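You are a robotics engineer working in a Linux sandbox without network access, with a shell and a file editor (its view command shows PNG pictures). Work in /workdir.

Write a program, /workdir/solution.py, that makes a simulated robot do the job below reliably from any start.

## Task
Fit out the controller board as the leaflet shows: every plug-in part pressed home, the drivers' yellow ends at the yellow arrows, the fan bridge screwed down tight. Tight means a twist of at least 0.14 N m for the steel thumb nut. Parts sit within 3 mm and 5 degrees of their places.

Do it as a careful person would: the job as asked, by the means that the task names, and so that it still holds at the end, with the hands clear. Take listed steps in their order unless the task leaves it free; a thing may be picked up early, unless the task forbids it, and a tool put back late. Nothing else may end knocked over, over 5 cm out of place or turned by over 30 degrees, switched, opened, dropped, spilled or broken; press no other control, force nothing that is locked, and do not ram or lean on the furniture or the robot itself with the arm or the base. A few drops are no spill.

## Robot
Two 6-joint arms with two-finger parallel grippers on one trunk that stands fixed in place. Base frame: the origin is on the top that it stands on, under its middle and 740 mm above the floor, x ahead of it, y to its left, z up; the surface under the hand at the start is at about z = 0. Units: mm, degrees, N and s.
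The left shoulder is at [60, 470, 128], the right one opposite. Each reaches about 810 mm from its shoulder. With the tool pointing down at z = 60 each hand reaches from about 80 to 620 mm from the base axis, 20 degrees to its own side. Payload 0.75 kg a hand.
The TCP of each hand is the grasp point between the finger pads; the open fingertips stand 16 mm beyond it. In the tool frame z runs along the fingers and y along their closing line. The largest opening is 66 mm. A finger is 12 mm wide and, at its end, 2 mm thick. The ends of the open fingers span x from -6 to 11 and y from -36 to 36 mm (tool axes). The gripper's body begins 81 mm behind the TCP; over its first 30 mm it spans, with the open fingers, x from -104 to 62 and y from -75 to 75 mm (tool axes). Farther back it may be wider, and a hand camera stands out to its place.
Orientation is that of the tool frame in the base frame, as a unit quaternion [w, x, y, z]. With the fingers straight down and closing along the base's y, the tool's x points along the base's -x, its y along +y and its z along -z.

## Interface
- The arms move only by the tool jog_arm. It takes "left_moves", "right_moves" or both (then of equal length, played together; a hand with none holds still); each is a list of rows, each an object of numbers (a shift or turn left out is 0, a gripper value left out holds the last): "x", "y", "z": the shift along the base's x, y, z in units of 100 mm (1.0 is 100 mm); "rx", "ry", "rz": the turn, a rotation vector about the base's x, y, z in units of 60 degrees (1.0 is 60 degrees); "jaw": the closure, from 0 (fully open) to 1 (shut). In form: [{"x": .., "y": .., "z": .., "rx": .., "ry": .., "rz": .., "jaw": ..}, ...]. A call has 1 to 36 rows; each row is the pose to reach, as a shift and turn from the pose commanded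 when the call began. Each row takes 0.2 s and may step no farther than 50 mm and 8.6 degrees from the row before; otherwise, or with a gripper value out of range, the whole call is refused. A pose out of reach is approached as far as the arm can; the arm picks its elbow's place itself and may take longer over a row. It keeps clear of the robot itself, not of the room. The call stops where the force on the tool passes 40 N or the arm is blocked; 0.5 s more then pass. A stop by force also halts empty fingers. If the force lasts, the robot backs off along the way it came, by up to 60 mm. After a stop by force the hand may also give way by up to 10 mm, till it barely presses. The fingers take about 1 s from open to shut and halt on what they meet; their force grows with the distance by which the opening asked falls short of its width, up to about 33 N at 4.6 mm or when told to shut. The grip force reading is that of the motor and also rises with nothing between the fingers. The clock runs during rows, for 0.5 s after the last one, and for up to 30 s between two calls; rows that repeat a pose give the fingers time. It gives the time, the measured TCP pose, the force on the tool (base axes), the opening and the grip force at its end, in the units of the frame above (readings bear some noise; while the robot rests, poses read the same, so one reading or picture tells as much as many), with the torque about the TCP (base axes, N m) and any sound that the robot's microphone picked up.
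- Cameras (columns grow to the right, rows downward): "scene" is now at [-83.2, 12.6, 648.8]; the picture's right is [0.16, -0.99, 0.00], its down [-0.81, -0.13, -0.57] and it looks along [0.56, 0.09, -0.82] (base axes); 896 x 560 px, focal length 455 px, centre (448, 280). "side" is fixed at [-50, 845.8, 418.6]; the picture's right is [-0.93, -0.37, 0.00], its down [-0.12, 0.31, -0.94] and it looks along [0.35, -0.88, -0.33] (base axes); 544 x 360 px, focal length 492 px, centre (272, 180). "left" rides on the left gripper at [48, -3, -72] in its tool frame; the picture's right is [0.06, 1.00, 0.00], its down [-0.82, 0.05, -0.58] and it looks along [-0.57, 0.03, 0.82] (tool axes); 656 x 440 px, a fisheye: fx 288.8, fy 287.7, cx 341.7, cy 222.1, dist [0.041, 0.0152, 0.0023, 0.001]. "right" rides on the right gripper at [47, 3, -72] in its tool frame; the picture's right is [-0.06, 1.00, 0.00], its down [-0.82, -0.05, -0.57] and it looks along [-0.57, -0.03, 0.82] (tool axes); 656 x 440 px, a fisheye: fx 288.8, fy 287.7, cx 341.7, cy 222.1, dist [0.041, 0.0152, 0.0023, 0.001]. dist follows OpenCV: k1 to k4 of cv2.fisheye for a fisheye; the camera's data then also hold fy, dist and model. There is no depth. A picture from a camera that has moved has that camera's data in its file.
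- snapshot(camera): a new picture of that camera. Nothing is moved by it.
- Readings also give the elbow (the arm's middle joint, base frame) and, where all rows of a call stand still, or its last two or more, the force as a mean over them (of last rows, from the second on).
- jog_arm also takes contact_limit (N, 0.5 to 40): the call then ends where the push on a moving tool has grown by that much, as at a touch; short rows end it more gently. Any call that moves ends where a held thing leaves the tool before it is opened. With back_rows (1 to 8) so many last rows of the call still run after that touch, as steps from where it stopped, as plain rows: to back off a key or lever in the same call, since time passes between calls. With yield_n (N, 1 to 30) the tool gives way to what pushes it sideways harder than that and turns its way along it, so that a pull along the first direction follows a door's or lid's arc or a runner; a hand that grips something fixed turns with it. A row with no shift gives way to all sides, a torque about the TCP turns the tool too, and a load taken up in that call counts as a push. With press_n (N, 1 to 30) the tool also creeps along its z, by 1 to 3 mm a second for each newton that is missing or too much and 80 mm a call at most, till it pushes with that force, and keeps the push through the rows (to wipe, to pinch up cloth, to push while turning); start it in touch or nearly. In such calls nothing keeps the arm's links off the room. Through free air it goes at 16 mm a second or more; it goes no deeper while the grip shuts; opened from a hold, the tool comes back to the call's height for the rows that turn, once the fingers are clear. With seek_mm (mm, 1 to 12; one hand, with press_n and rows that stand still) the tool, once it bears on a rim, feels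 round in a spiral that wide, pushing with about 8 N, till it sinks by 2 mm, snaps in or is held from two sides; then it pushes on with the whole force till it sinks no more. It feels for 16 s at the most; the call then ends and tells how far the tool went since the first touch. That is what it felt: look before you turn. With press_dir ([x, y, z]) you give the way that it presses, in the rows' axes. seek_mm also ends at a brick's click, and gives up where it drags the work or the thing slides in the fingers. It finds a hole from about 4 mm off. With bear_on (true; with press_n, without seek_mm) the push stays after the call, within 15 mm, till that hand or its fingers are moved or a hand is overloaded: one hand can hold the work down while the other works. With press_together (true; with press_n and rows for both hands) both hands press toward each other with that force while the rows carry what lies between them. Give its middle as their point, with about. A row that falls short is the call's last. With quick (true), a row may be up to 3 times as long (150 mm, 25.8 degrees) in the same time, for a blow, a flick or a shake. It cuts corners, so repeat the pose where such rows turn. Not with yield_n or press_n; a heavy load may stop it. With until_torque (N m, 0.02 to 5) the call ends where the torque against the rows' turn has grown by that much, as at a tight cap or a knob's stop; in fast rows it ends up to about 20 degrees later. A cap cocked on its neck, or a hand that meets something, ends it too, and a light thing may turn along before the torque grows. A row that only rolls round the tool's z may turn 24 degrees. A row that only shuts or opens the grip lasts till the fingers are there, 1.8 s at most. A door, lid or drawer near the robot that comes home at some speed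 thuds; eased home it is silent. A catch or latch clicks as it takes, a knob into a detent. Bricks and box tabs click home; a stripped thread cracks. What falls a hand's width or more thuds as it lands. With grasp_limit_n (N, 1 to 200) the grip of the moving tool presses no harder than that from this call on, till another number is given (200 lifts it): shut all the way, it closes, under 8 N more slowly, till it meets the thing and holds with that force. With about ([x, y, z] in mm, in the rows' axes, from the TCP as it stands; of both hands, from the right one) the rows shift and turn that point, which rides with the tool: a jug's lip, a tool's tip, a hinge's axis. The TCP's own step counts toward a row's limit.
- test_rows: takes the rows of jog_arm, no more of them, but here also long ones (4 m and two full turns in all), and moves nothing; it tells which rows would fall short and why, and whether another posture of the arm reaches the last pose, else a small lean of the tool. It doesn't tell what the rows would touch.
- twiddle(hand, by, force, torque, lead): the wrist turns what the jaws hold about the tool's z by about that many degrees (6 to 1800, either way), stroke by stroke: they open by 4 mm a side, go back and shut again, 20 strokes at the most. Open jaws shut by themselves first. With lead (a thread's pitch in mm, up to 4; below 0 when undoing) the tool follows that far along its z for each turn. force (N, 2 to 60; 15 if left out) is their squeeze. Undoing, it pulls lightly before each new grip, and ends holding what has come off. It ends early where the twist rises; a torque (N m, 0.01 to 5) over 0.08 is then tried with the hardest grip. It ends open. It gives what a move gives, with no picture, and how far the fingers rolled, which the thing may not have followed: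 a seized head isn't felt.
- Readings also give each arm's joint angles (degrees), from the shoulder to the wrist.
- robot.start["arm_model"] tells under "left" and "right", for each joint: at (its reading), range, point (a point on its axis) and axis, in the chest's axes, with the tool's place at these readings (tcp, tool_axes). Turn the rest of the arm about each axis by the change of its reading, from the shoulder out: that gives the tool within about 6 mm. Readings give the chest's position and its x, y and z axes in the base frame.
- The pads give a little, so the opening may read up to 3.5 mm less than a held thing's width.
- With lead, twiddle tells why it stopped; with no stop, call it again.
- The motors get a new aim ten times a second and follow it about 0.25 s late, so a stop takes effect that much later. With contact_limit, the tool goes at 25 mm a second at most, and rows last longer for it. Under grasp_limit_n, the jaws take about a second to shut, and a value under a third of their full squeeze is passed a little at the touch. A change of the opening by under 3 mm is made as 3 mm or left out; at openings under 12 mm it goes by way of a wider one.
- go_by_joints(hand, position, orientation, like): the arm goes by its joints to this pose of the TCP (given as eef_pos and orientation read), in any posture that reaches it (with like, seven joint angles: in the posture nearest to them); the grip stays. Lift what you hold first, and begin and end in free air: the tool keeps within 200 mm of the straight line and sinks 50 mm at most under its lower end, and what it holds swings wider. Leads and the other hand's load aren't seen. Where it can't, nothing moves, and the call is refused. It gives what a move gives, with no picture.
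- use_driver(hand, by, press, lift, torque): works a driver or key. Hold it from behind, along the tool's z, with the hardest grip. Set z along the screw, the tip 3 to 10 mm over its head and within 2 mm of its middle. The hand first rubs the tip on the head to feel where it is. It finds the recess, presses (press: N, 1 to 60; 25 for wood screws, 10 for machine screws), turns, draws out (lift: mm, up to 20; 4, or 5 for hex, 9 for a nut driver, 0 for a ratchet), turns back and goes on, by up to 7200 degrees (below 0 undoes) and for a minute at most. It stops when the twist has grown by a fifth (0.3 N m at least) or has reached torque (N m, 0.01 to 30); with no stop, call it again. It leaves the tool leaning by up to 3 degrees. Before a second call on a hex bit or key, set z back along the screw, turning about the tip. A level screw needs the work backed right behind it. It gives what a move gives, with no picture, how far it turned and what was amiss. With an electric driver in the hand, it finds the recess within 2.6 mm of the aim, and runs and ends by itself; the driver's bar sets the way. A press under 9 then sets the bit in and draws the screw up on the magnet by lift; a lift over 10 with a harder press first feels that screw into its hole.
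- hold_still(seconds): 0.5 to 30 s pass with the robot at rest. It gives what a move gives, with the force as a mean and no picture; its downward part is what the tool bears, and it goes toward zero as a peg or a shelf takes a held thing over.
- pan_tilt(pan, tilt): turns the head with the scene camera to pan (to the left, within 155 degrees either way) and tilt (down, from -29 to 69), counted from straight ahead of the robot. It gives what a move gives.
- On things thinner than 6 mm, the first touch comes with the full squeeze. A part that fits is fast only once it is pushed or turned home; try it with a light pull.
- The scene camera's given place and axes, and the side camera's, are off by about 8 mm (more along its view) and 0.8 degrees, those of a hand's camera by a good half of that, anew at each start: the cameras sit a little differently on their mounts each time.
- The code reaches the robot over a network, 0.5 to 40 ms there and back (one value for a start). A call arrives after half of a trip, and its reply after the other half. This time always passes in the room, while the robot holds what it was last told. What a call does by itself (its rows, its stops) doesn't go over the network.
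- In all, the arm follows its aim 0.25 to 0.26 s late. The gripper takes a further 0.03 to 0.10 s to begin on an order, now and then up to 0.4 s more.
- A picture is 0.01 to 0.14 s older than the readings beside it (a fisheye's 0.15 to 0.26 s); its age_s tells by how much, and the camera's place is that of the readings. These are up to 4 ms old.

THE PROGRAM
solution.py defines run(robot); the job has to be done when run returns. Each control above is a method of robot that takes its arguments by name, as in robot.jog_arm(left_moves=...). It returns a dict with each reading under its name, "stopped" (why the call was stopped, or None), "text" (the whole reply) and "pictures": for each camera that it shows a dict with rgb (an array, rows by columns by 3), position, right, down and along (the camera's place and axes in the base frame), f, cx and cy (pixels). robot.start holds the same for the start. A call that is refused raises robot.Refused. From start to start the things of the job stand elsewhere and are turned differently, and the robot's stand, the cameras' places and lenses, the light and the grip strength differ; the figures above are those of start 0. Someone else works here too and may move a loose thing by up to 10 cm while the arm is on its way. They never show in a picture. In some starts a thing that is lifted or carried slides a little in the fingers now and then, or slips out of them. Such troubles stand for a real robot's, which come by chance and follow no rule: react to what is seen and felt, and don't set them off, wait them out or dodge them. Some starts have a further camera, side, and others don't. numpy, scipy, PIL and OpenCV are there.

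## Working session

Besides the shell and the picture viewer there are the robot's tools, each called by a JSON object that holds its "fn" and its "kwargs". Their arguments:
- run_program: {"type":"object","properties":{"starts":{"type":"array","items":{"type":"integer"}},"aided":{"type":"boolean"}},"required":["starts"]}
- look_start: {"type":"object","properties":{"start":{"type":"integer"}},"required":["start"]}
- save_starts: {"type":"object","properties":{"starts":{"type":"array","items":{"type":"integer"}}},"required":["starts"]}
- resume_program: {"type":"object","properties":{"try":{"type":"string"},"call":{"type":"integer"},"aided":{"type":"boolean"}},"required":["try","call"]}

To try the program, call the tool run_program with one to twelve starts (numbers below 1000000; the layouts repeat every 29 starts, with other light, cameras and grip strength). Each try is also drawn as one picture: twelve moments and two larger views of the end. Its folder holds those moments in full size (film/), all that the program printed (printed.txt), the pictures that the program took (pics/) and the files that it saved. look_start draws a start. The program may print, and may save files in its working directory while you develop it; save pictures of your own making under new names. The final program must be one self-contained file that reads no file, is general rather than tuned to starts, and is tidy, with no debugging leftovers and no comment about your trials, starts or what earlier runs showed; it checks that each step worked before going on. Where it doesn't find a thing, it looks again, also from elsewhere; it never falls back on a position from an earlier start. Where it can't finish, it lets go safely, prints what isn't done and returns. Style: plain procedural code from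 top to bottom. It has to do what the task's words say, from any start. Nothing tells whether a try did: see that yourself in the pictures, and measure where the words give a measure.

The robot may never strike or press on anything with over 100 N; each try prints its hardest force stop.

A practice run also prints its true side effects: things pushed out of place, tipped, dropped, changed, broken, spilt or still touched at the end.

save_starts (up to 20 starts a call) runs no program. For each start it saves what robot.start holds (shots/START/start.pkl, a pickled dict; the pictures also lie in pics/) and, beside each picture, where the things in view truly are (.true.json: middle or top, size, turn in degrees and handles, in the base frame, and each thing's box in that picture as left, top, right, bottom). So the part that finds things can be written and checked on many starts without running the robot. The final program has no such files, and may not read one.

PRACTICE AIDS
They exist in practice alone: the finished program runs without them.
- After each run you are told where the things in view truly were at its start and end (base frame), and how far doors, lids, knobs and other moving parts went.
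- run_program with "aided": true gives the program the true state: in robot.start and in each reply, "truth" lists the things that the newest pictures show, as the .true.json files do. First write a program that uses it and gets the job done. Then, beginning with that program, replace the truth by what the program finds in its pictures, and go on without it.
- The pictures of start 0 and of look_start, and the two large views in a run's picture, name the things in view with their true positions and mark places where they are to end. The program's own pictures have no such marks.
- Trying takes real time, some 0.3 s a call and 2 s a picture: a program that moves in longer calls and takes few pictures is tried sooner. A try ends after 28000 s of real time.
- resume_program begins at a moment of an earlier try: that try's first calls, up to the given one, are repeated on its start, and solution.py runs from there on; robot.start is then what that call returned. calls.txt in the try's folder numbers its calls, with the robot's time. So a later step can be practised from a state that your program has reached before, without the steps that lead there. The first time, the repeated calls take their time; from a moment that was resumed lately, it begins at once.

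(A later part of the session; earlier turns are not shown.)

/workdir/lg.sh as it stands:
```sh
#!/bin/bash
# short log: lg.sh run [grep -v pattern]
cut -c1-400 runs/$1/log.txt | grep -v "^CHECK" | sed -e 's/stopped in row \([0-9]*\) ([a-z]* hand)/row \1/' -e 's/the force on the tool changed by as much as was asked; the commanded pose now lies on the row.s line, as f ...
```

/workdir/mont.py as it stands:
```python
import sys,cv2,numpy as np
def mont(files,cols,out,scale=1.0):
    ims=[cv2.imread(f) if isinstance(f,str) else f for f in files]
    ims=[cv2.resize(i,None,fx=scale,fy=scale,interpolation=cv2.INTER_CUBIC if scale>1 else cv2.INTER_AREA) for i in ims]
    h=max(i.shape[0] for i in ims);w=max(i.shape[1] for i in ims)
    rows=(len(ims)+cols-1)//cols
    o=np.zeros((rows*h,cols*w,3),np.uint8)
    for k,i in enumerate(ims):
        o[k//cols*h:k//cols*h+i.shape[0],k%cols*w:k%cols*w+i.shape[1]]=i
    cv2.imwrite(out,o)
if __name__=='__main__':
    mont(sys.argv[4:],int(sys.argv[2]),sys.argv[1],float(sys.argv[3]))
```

View /workdir/v/shots.png

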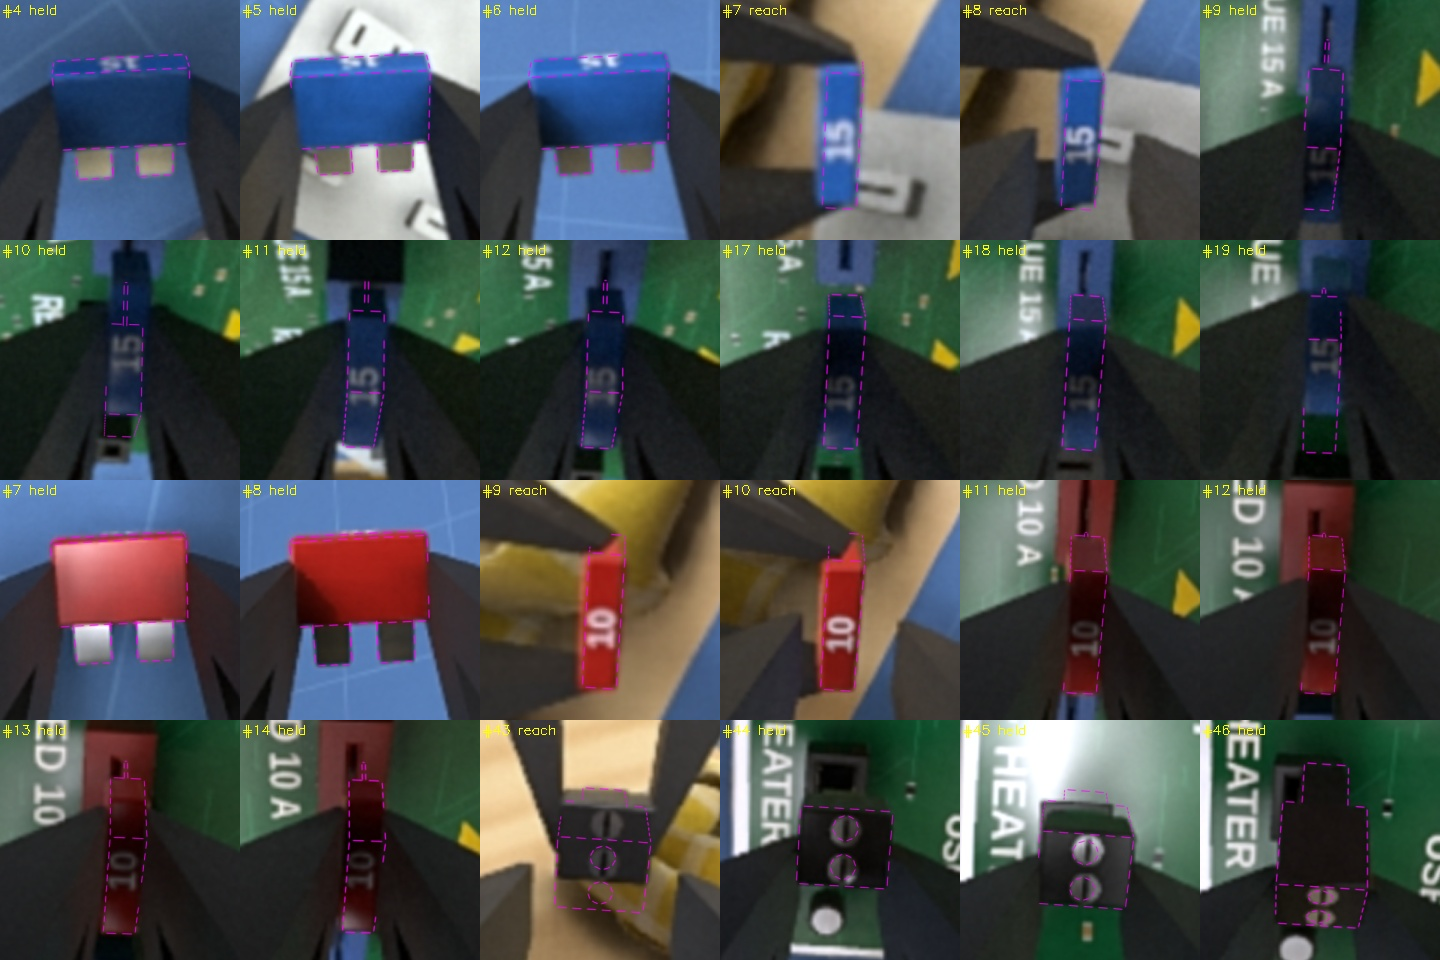

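```bash
cd /workdir; F="lined\|lowered\|reach \|at grip\|stock\|eased\|press 5\|seek \[\|push 10\|held .* met\|shut\|left true\|stop left None\|takers\|=== task\|inspect .* met 0.[5-9].* ok\|CONTACT"; for s in 5 6 7; do echo "#### $s"; ./lg.sh 026_start$s "$F" 118 | cut -d' ' -f2- | uniq -c -w 14 | cut -c6- | head -48; done; ls runs/026_start5/pics | sed -n 20,26p
```

```text
#### 5
 1 plan left aside worth 0.80 hold 0.64 margin 1.5 slant 16 width 15.0 up [-1. 0.01 0.02] 
 1 lay down [150.51 29.45 5.85] up [-1. 0. 0.] slant 16 [-0. -0.12 0.28] 
 1 plan right worth 1.88 hold 0.94 margin 3.0 slant 15 width 15.0 up [-1. -0.01 0. ] 
 1 meeting [278.06 -9.45 114.64] q [-52. -50. 64. -32. 76. -81.] slants 34.0 71.0 worth 1.04 hold 0.89 
 1 sought [ 0.72 -1.09 3.73] 
 1 push 20 [ 0.96 -1.77 0.32] F [2.3, -3.6, 17.6] gap 10.8 
 1 press 30 [-1.13 1.15 0.68] F [2.9, -2.6, 27.9] 
 1 SEAT orange plug aside 0.1 up 0.5 turn 1.7 true [241.0, 170.0, 25.0] yaw -89.0 tilt 2, off [-0.5 -0.2 0.2] 
 1 done 9 orange plug True rss 319 
 1 inspect relay trust -0.01 met 0.23 true [441.0, -2.0, 24.0] yaw -3.0 tilt 0, off [-4.2 -2.7 3. ] tilt 15 #1
 1 plan left worth 2.32 hold 1.00 margin 3.0 slant 15 width 15.2 up [-0.02 -0.01 1. ] 
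 1 take failed 
 1 plan left worth 2.29 hold 1.00 margin 3.0 slant 15 width 15.2 up [-0.02 -0.01 1. ] 
 1 gap wrong 0.0 15.2 
 1 put failed 
 1 gap wrong 0.0 15.2 
 1 inspect relay trust 0.02 met 0.28 true [414.0, 98.0, 40.0] yaw 63.0 tilt 7, off [-158.6 -44.8 -24. ] tilt 
 1 done 6 relay False rss 327 
#### 6
 1 plan right worth 1.61 hold 0.74 margin 3.0 slant 14 width 11.8 up [ 0.01 1. -0.02] 
 1 meeting [279.49 -10.33 118.35] q [ -54. -63. 83. -33. 51. -136.] slants 34.0 78.0 worth 0.80 hold 0.71 
 1 taker has no way 
 1 handover failed 
 4 go_by_joints it found no way there; nothing moved
 1 no way to hover right 
 1 lay down [149.45 -34.51 5. ] up [0. 1. 0.] slant 20 [-0.2 0.39 0.22] 
 1 plan right worth 1.61 hold 0.74 margin 3.0 slant 16 width 11.8 up [0. 1. 0.02] 
 1 meeting [280.36 -9.88 112.86] q [ -54. -62. 83. -34. 51. -135.] slants 34.0 71.0 worth 0.70 hold 0.71 
 1 stop left row 10: SANK [-0.2, 0.3, -0.7] 
 1 sought [ 0.32 -1.02 -0.87] 
 1 push 20 [ 0.57 -0.93 -1.4 ] F [2.9, -6.2, 13.4] gap 10.6 
 1 press 30 [-0.74 0.08 0.7 ] F [5.7, -5.2, 29.9] 
 2 inspect black plug trust 0.04 met 0.41 ok #17
 1 no plan 
 1 inspect black plug trust 0.11 met 0.52 true [241.0, 115.0, 25.0] yaw 92.0 tilt 1, off [192.9 116.3 -17.8] t
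 1 no plan 
 1 inspect black plug trust 0.10 met 0.51 true [241.0, 115.0, 25.0] yaw 92.0 tilt 1, off [193. 116.2 -17.7] ti
 1 no plan 
 1 inspect black plug trust 0.12 met 0.54 true [241.0, 115.0, 25.0] yaw 92.0 tilt 1, off [192.8 116.7 -18.3] t
 1 no plan 
 1 inspect black plug trust 0.14 met 0.60 true [241.0, 115.0, 25.0] yaw 92.0 tilt 1, off [192.6 116.9 -18.5] 
 1 no plan 
 1 inspect black plug trust 0.11 met 0.53 true [241.0, 115.0, 25.0] yaw 92.0 tilt 1, off [192.6 117.1 -18.7] 
 1 no plan 
 1 inspect black plug trust 0.12 met 0.54 true [241.0, 115.0, 25.0] yaw 92.0 tilt 1, off [192.5 117.7 -19.1] 
 1 no plan 
 1 done 10 black plug False rss 323 
14 no plan 
 1 done 8 green plug False rss 323 
14 no plan 
 1 done 5 red fuse False rss 323 
#### 7
 1 plan left aside worth 1.23 hold 0.99 margin 3.0 slant 21 width 13.9 up [-0.3 -0.91 0.28] 
 1 lay down [142.55 27.95 7.6 ] up [ 0. -1. 0.] slant 28 [-0. -0.56 0.98] 
 1 plan right worth 1.57 hold 0.64 margin 3.0 slant 14 width 20.4 up [-0.06 -1. 0.02] 
 1 meeting [280.56 -10.38 110.95] q [-44. -56. 83. -61. 63. -61.] slants 52.0 28.0 worth 1.09 hold 0.88 
 1 sought [1.27 0.45 1.32] 
 1 push 20 [ 1.23 0.59 -0.24] F [3.0, -0.4, 19.4] gap 11.6 
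 1 press 30 [-2.16 0.76 0.05] F [-0.5, -2.7, 27.6] 
 1 SEAT driver aside 0.1 up 0.1 turn 1.4 true [321.0, 218.0, 28.0] yaw -90.0 tilt 1, off [-0.3 -0.1 -0.3] tilt
 1 done 0 driver True rss 315 
 1 plan left aside worth 1.11 hold 0.83 margin 3.0 slant 6 width 13.9 up [ 0. -1. -0.1] 
 1 lay down [147.95 33.45 7.6 ] up [ 0. -1. 0.] slant 0 [ 0.46 -1.59 1.57] 
 1 plan right worth 1.86 hold 0.64 margin 3.0 slant 9 width 20.4 up [ 0.01 -0.99 -0.1 ] 
 1 meeting [280.93 -9.94 115.24] q [ -55. -64. 86. -29. 46. -131.] slants 33.0 73.0 worth 1.29 hold 1.00 
 4 go_by_joints it found no way there; nothing moved
 1 no way to hover left 
 1 put failed 
 1 lay down [148. 28.05 6.1 ] up [0. 0. 1.] slant 6 [-0.83 0.93 -1.1 ] 
 1 inspect driver trust -0.09 met 0.02 true [155.0, 25.0, 12.0] yaw 0.0 tilt 0, off [3.4 4.9 0.4] tilt 77 #27
 1 plan left worth 2.42 hold 1.00 margin 3.0 slant 1 width 12.7 up [-0.02 -0. 1. ] 
 1 take failed 
 1 plan left aside worth 1.24 hold 0.95 margin 3.0 slant 6 width 13.9 up [-0.01 -0.99 -0.1 ] 
 1 lay down [147.95 33.45 7.6 ] up [ 0. -1. 0.] slant 1 [-0.39 -0.29 0.4 ] 
 1 plan right worth 1.85 hold 0.64 margin 3.0 slant 10 width 20.4 up [ 0.01 -1. -0.09] 
 1 meeting [280.22 -8.65 117.17] q [ -55. -64. 86. -29. 46. -130.] slants 33.0 72.0 worth 1.29 hold 1.00 
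 1 stop left row 10: SANK [-1.5, 1.9, 0.1] 
 1 sought [ 1.33 -0.28 2.66] 
 1 push 20 [ 2.34 -0.21 1.69] F [-3.6, -0.7, 29.8] gap 11.6 
 1 stop left row 10: the force on the tool passed its limit at 41 N (the readings are from after the stop); t
 1 press 30 [ 0.26 -1.09 4.18] F [-0.1, 0.9, -0.9] 
 1 SEAT driver aside 0.5 up 3.0 turn 18.7 true [322.0, 186.0, 30.0] yaw -90.0 tilt 19, off [-0.1 -0.3 0.5] ti
 1 plan left worth 2.53 hold 1.00 margin 3.0 slant 19 width 12.7 up [-0.32 -0.01 0.95] 
 1 push 20 [2.05 0.39 2.53] F [-3.3, -3.0, 27.1] gap 11.6 
 1 done 1 driver False rss 325 
025_left.png
028_left.json
028_left.png
032_left.json
032_left.png
035_left.json
035_left.png
```

```bash
cd /workdir; ls; wc -l src/*.py; cat dev.py; cat xp.py; cat full.py
```

```text
__pycache__
crop.py
data
dev.py
e50.py
e51.py
e52.py
edit.py
full.py
lg.sh
mont.py
o11.txt
o2.txt
o3.txt
o8.txt
pics
runs
shots
shots.py
solution.py
src
start0
t1.py
t10.py
t11.py
t12.py
t13.py
t14.py
t15.py
t16.py
t17.py
t18.py
t19.py
t2.py
t20.py
t21.py
t22.py
t23.py
t24.py
t25.py
t26.py
t27.py
t28.py
t29.py
t3.py
t30.py
t31.py
t32.py
t4.py
t40.py
t41.py
t5.py
t6.py
t7.py
t8.py
t9.py
t_fing.py
truth.pkl
v
xlib.py
xp.py
   242 src/a_geometry.py
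   162 src/b_models.py
   145 src/c_arm.py
    77 src/d_grid.py
    84 src/e_edges.py
   239 src/f_search.py
   118 src/g_look.py
   131 src/h_move.py
   155 src/i_room.py
    89 src/j_travel.py
   211 src/k_find.py
    51 src/k_survey.py
   160 src/l_plan.py
   211 src/m_act.py
   200 src/n_fit.py
   117 src/o_run.py
  2392 total
import os,sys,glob,pickle,time
os.environ['OPENBLAS_NUM_THREADS']='1'
for _f in sorted(glob.glob('/workdir/src/*.py')): exec(compile(open(_f).read(),_f,'exec'))
from mont import mont
np.set_printoptions(precision=2,suppress=True,linewidth=200)
def bgr(a): return np.ascontiguousarray(np.clip(a,0,255).astype(np.uint8)[...,::-1])
def ortho(v,x0,x1,y0,y1,z,s,T=np.eye(4),img=None):
    A,B=np.meshgrid(x0+(np.arange(int((x1-x0)*s))+.5)/s,y1-(np.arange(int((y1-y0)*s))+.5)/s)
    uv=pixels_of(v,carry(T,np.stack([A,B,np.full_like(A,z)],-1))).astype(np.float32)
    return cv2.remap(v.sharp if img is None else img,uv,None,cv2.INTER_CUBIC)
def old_views(name):
    L=pickle.load(open(f'/workdir/data/{name}.pkl','rb')); V=[]
    for kind,h,r,cmd in L:
        if kind=='snap':
            p=r['pictures'][h]; R=r['readings']
            T=pose(Rotation.from_matrix(np.array([p['right'],p['down'],p['along']]).T).as_matrix(),p['position'])
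            v=Record(image=p['rgb'].astype(np.float32),lens=Record(focal=np.array([p['f'],p.get('fy',p['f'])]),centre=np.array([p['cx'],p['cy']]),dist=p.get('dist')),pose=T.copy(),read=T,hand=h,aim=p.get('aim'),truth=r.get('truth'),cmd=cmd[h] if h in cmd else None)
            if h in('left','right'):
                w,x,y,z=R[h+'_orientation']; v.tool=pose(Rotation.from_quat([x,y,z,w]).as_matrix(),R[h+'_eef_pos']); v.q=np.array(R[h+'_joint angles'])[[0,1,3,4,5,6]]; v.gap=R[h+'_finger_gap']
            V.append(v)
    return L[0][2],V
def prep(v,fingers=()):
    v.image=v.image.astype(np.float32); m=mat_mask(v.image)>0; v.image=v.image*(PAINT_COLOURS[0]/np.median(v.image[m],0)).astype(np.float32); v.smooth=blur(v.image,0.6); v.sharp=blur(v.image,0.5)
    h,w=v.image.shape[:2]; yy,xx=np.mgrid[:h,:w]
    val=(np.hypot(xx-v.lens.centre[0],yy-v.lens.centre[1])<322)&(xx>3)&(yy>3)&(xx<w-4)&(yy<h-4)
    v.fingers=list(fingers); v.grain=0.35
    if not fingers:
        f=cv2.morphologyEx((blur(v.image,1).max(2)<75).astype(np.uint8),cv2.MORPH_OPEN,np.ones((9,9)))
        n,lab=cv2.connectedComponents(f); keep=np.unique(lab[380:]); f=np.isin(lab,keep[keep>0]).astype(np.uint8); f[:135]=0
        val&=cv2.dilate(f,np.ones((15,15)))==0
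    v.valid=val.astype(np.float32); return v
def overlay(v,things,others=(),centre=None,half=60,scale=4,gain=1.3,draw=True):
    if centre is None: c=np.array([328,220]); box=(0,0,656,440)
    else:
        c=pixels_of(v,np.array(centre,float)); box=(int(c[0]-half),int(c[1]-half),2*half,2*half)
    M=np.array([[scale,0,-scale*box[0]+(scale-1)/2],[0,scale,-scale*box[1]+(scale-1)/2]],float)
    im=bgr(cv2.warpAffine(v.sharp*gain,M,(int(box[2]*scale),int(box[3]*scale)),flags=cv2.INTER_CUBIC))
    for t in things if draw else []:
        e=visible_edges(v,t,[o for o in [*things,*others] if o is not t]); E=t.shape.edges
        d=E.tangents[e.index]*E.lengths[e.index,None]*0.3
        A=pixels_of(v,carry(t.pose,e.points-d))@M[:,:2].T+M[:,2]; B=pixels_of(v,carry(t.pose,e.points+d))@M[:,:2].T+M[:,2]
        for a,b in zip(A,B): cv2.line(im,tuple((a*16).astype(int)),tuple((b*16).astype(int)),(255,0,255),1,cv2.LINE_AA,4)
    return im
def fit_dims(build,P,insts,spacing=3,sched=(4,3,2,2,1.5,1.5,1.2),fixed=(),cam=True,sig=2.0,pose_sig=None,quiet=False):
    "insts: Records with pose, views, others; fits dims P, poses, and (cam) each view's pose against its grid information"
    names=[k for k in P if k not in fixed]; P=dict(P); P0=dict(P)
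    for reach in sched:
        sh=make_shape(build(Record(**P)),spacing); D=[]
        for k in names:
            Q=dict(P);Q[k]+=0.05; pl=planes_of([s for s in build(Record(**Q)) if s.role!='hull']).planes.astype(float)
            E=sh.edges; a=pl[E.solids[:,None],E.faces]; b=sh.seen.planes[E.solids[:,None],E.faces].astype(float)
            g=lambda p:p[...,3]-np.einsum('nfk,nk->nf',p[...,:3],E.points)
            A=np.concatenate([b[...,:3],E.tangents[:,None]],1)
            D.append(np.linalg.solve(A,np.c_[(g(a)-g(b))/0.05,np.zeros(len(A))][...,None])[...,0])
        D=np.array(D).reshape(len(names),len(sh.edges.points),3); n=len(names); N=n+6*len(insts)
        H=np.zeros((N,N)); g=np.zeros(N); st=[]; back=[]
        H[:n,:n]+=np.eye(n)/sig**2; g[:n]+=np.array([P0[k]-P[k] for k in names])/sig**2
        for i,t in enumerate(insts):
            t.shape=sh; sl=slice(n+6*i,n+6*i+6)
            if not hasattr(t,'pose0'): t.pose0=t.pose.copy()
            ps=np.array(getattr(t,'sig',pose_sig if pose_sig is not None else [10,10,10,.3,.3,.3]),float)
            H[sl,sl]+=np.diag(1/ps**2); g[sl]+=step_between(t.pose,t.pose0)/ps**2
            for v in t.views:
                e=visible_edges(v,t,t.others)
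                if len(e.index)<5: continue
                m,w,J=edge_terms(v,t.pose,e,reach); w=w*tapered(m,reach*1.1)/0.5**2
                A=np.zeros((len(m),N)); A[:,sl]=J; A[:,:n]=np.einsum('pnk,nk->np',D[:,e.index]@t.pose[:3,:3].T,J[:,:3])
                H+=A.T@(A*w[:,None]); g+=A.T@(w*m); st.append(np.c_[m,w])
                if cam:
                    if not hasattr(v,'pose0'): v.pose0=v.pose.copy()
                    C=-np.c_[J[:,:3],J[:,3:]+np.cross(t.pose[:3,3]-v.pose[:3,3],J[:,:3])]
                    Hc=C.T@(C*w[:,None])+v.H; gc=C.T@(w*m)+v.H@step_between(v.pose,v.pose0); B=A.T@(C*w[:,None])
                    H-=B@np.linalg.solve(Hc,B.T); g-=B@np.linalg.solve(Hc,gc); back.append((v,Hc,gc,B))
        x=np.linalg.solve(H,g)
        for k,d in zip(names,x): P[k]+=d
        for i,t in enumerate(insts): t.pose=nudged(t.pose,x[n+6*i:n+6*i+6])
        for v,Hc,gc,B in back: v.pose=nudged(v.pose,np.linalg.solve(Hc,gc-B.T@x))
    st=np.concatenate(st); sd=np.sqrt(np.diag(inverse(H)))
    if not quiet:
        print('n',len(st),'rms %.2f'%np.sqrt(np.average(st[:,0]**2,weights=st[:,1])),'within.7: %.2f'%np.mean((np.abs(st[:,0])<.7)&(st[:,1]>0.1)))
        print(', '.join('%s=%.2f'%(k,P[k])+('(%.1f)'%s if s>0.08 else '') for k,s in zip(names,sd)))
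    sh=make_shape(build(Record(**P)),spacing)
    for t in insts: t.shape=sh
    return P

KIND={'stepper driver':'driver','grey relay':'relay','steel thumb nut':'nut','green terminal plug':'green plug','orange terminal plug':'orange plug','black terminal plug':'black plug','red fuse':'red fuse','blue fuse':'blue fuse','memory stick':'memory stick'}
import signal,json
def watchdog(seconds):
    def stop(*a): raise SystemExit('watchdog')
    signal.signal(signal.SIGALRM,stop); signal.alarm(seconds)
watchdog(900)
def load_pic(f):
    p=json.load(open(f[:-3]+'json')); p['rgb']=cv2.imread(f)[...,::-1].copy(); return p
"experiment helpers"
import dev
from dev import *
START=os.getcwd().split('start')[-1]
class Tap:
    "counts calls; keeps truth and sounds"
    def __init__(s,robot,n=0): s.r=robot; s.start=robot.start; s.Refused=robot.Refused; s.truth={}; s.n=n; s.sounds=[]; s.note(robot.start)
    def note(s,r):
        for name in {o['name'] for o in r.get('truth') or []}: 
            new=[o for o in r['truth'] if o['name']==name]
            s.truth[name]=new+[o for o in s.truth.get(name,[]) if all(norm(np.subtract(o['centre'],q['centre']))>12 for q in new)] if name in('stepper driver','steel thumb nut') else new
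    def __getattr__(s,k):
        def f(**a):
            s.n+=1
            try: r=getattr(s.r,k)(**a)
            except s.Refused as e: open('log.txt','a').write('REFUSED %s %s\n'%(k,str(e)[:200])); raise
            s.note(r); s.last=r
            s.sounds+=[l for l in txt(r) if 'click' in l or 'thud' in l or 'crack' in l or 'sound' in l or 'hear' in l]
            return r
        return f
def txt(r): return [l for l in r['text'].split('\n') if not (':' in l and l.split(':')[0] in r and 'sound' not in l) and 'allow a turn' not in l]
def sounds(job): s=job.robot.sounds; job.robot.sounds=[]; return s or ''
def deg(s): return np.round(s*[1,1,1,57.3,57.3,57.3],1)
COUNT=[0]
def log(job,*a,shots=None):
    tag=''
    if shots:
        views,t,known=shots; COUNT[0]+=1; tag='#%d'%COUNT[0]; os.makedirs('shots',exist_ok=True); ims=[]
        for v in views:
            c=centre_of(t); half=int(np.clip(1.25*t.shape.radius*290/norm(c-v.pose[:3,3]),25,300)); ims.append(cv2.resize(overlay(v,[t],known,c,half,max(1,200//half),1.15),(240,240),interpolation=cv2.INTER_AREA))
            cv2.putText(ims[-1],tag+' '+str(a[0]),(2,14),0,0.45,(0,255,255))
        cv2.imwrite('shots/%03d.jpg'%COUNT[0],np.hstack(ims))
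        pickle.dump(([slim(v) for v in views],(t.kind,t.pose),[(k.kind,k.pose) for k in known if k.kind!='finger']),open('shots/%03d.pkl'%COUNT[0],'wb'))
    open('log.txt','a').write('%.0f/%d/%.0f '%(job.reply['t'],job.robot.n,time.process_time())+' '.join(map(str,a))+' '+tag+'\n')
def check(job,t,fresh=False):
    if not job.robot.truth: return centre_of(t).round().tolist()
    if fresh: job.robot.snapshot(camera='left')
    off=np.r_[job.grid%50-25,0]; c=centre_of(t)-off
    T=[o for n,l in job.robot.truth.items() if KIND.get(n)==t.kind for o in l]
    if not T: return 'no truth'
    o=min(T,key=lambda o:norm(c-o['centre']))
    return 'true %s yaw %s tilt %s, off %s tilt %.0f'%(o['centre'],o.get('yaw'),o.get('tilt'),(c-o['centre']).round(1),np.degrees(np.arccos(np.clip(t.pose[2,2],-1,1)))) if fresh or norm(c-o['centre'])>1.6 else 'ok'
def checkpoint(job,name,**more):
    os.makedirs('ck',exist_ok=True); r=job.robot; job.robot=None; g=vars(job).pop('guesses',None)
    pickle.dump((job,more),open('ck/%d.pkl'%r.n,'wb')); job.robot=r; open('log.txt','a').write('CHECKPOINT %d %s\n'%(r.n,name))
def restore(robot,run,n):
    job,more=pickle.load(open(f'/workdir/runs/{run}/ck/{n}.pkl','rb')); job.robot=Tap(robot,n); return job,Record(**more)
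def show(name,ims,cols=3,scale=1.0): mont(ims,cols,'/workdir/v/'+name+'.png',scale)
def slim(v):
    p=dict(v.picture); p['rgb']=cv2.imencode('.jpg',p['rgb'],[cv2.IMWRITE_JPEG_QUALITY,97,cv2.IMWRITE_JPEG_SAMPLING_FACTOR,cv2.IMWRITE_JPEG_SAMPLING_FACTOR_444])[1]
    return Record(**{**{k:x for k,x in vars(v).items() if k not in('image','smooth','sharp','valid','fingers','opening')},'picture':p})
def fat(v):
    p=dict(v.picture)
    if p['rgb'].ndim<3: p['rgb']=cv2.imdecode(p['rgb'],1)
    w=make_view(p,v.pose); vars(w).update(vars(v)); w.fingers=fingers_at(v.tool,v.gap); return w
def load_job(st):
    D=pickle.load(open(f'/workdir/data/survey_{st}.pkl','rb')); off=np.r_[(D['grid'])%50-25,0]
    V=[fat(v) for v in D['left']+D['right']]
    F=[make_thing(k,p) for k,p in pickle.load(open(f'/workdir/data/fix_{st}.pkl','rb'))]
    job=Record(board=F[0],things=F[1:],arms=D['arms'],grid=D['grid']); job.surroundings=surroundings(job,job.board.pose)
    T=[(KIND[o['name']],np.array(o['centre'])+off,o) for o in D['truth'] if o['name'] in KIND]
    return job,V,T,D
KIND['fan bridge']='bridge'
for _k in ('log','check','deg','sounds','checkpoint','txt'): setattr(dev,_k,globals()[_k])
import sys; sys.path.insert(0,'/workdir')
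from xp import *
import traceback,resource
def run(robot):
    watchdog(5400)
    job=begin(Tap(robot)); done=[]
    for i,(kind,goals) in enumerate(job.tasks):
        checkpoint(job,'task %d'%i); log(job,'=== task',i,kind)
        try: ok=do_task(job,kind,goals)
        except Exception: open('log.txt','a').write('EXC '+traceback.format_exc()); ok=False
        log(job,'done',i,kind,ok,'rss',resource.getrusage(resource.RUSAGE_SELF).ru_maxrss//1024); done.append(int(ok))
        if job.reply['t']>3300: break
    go_home(job,job.arms['left'],room_maps(job))
    print(''.join(map(str,done)))
```

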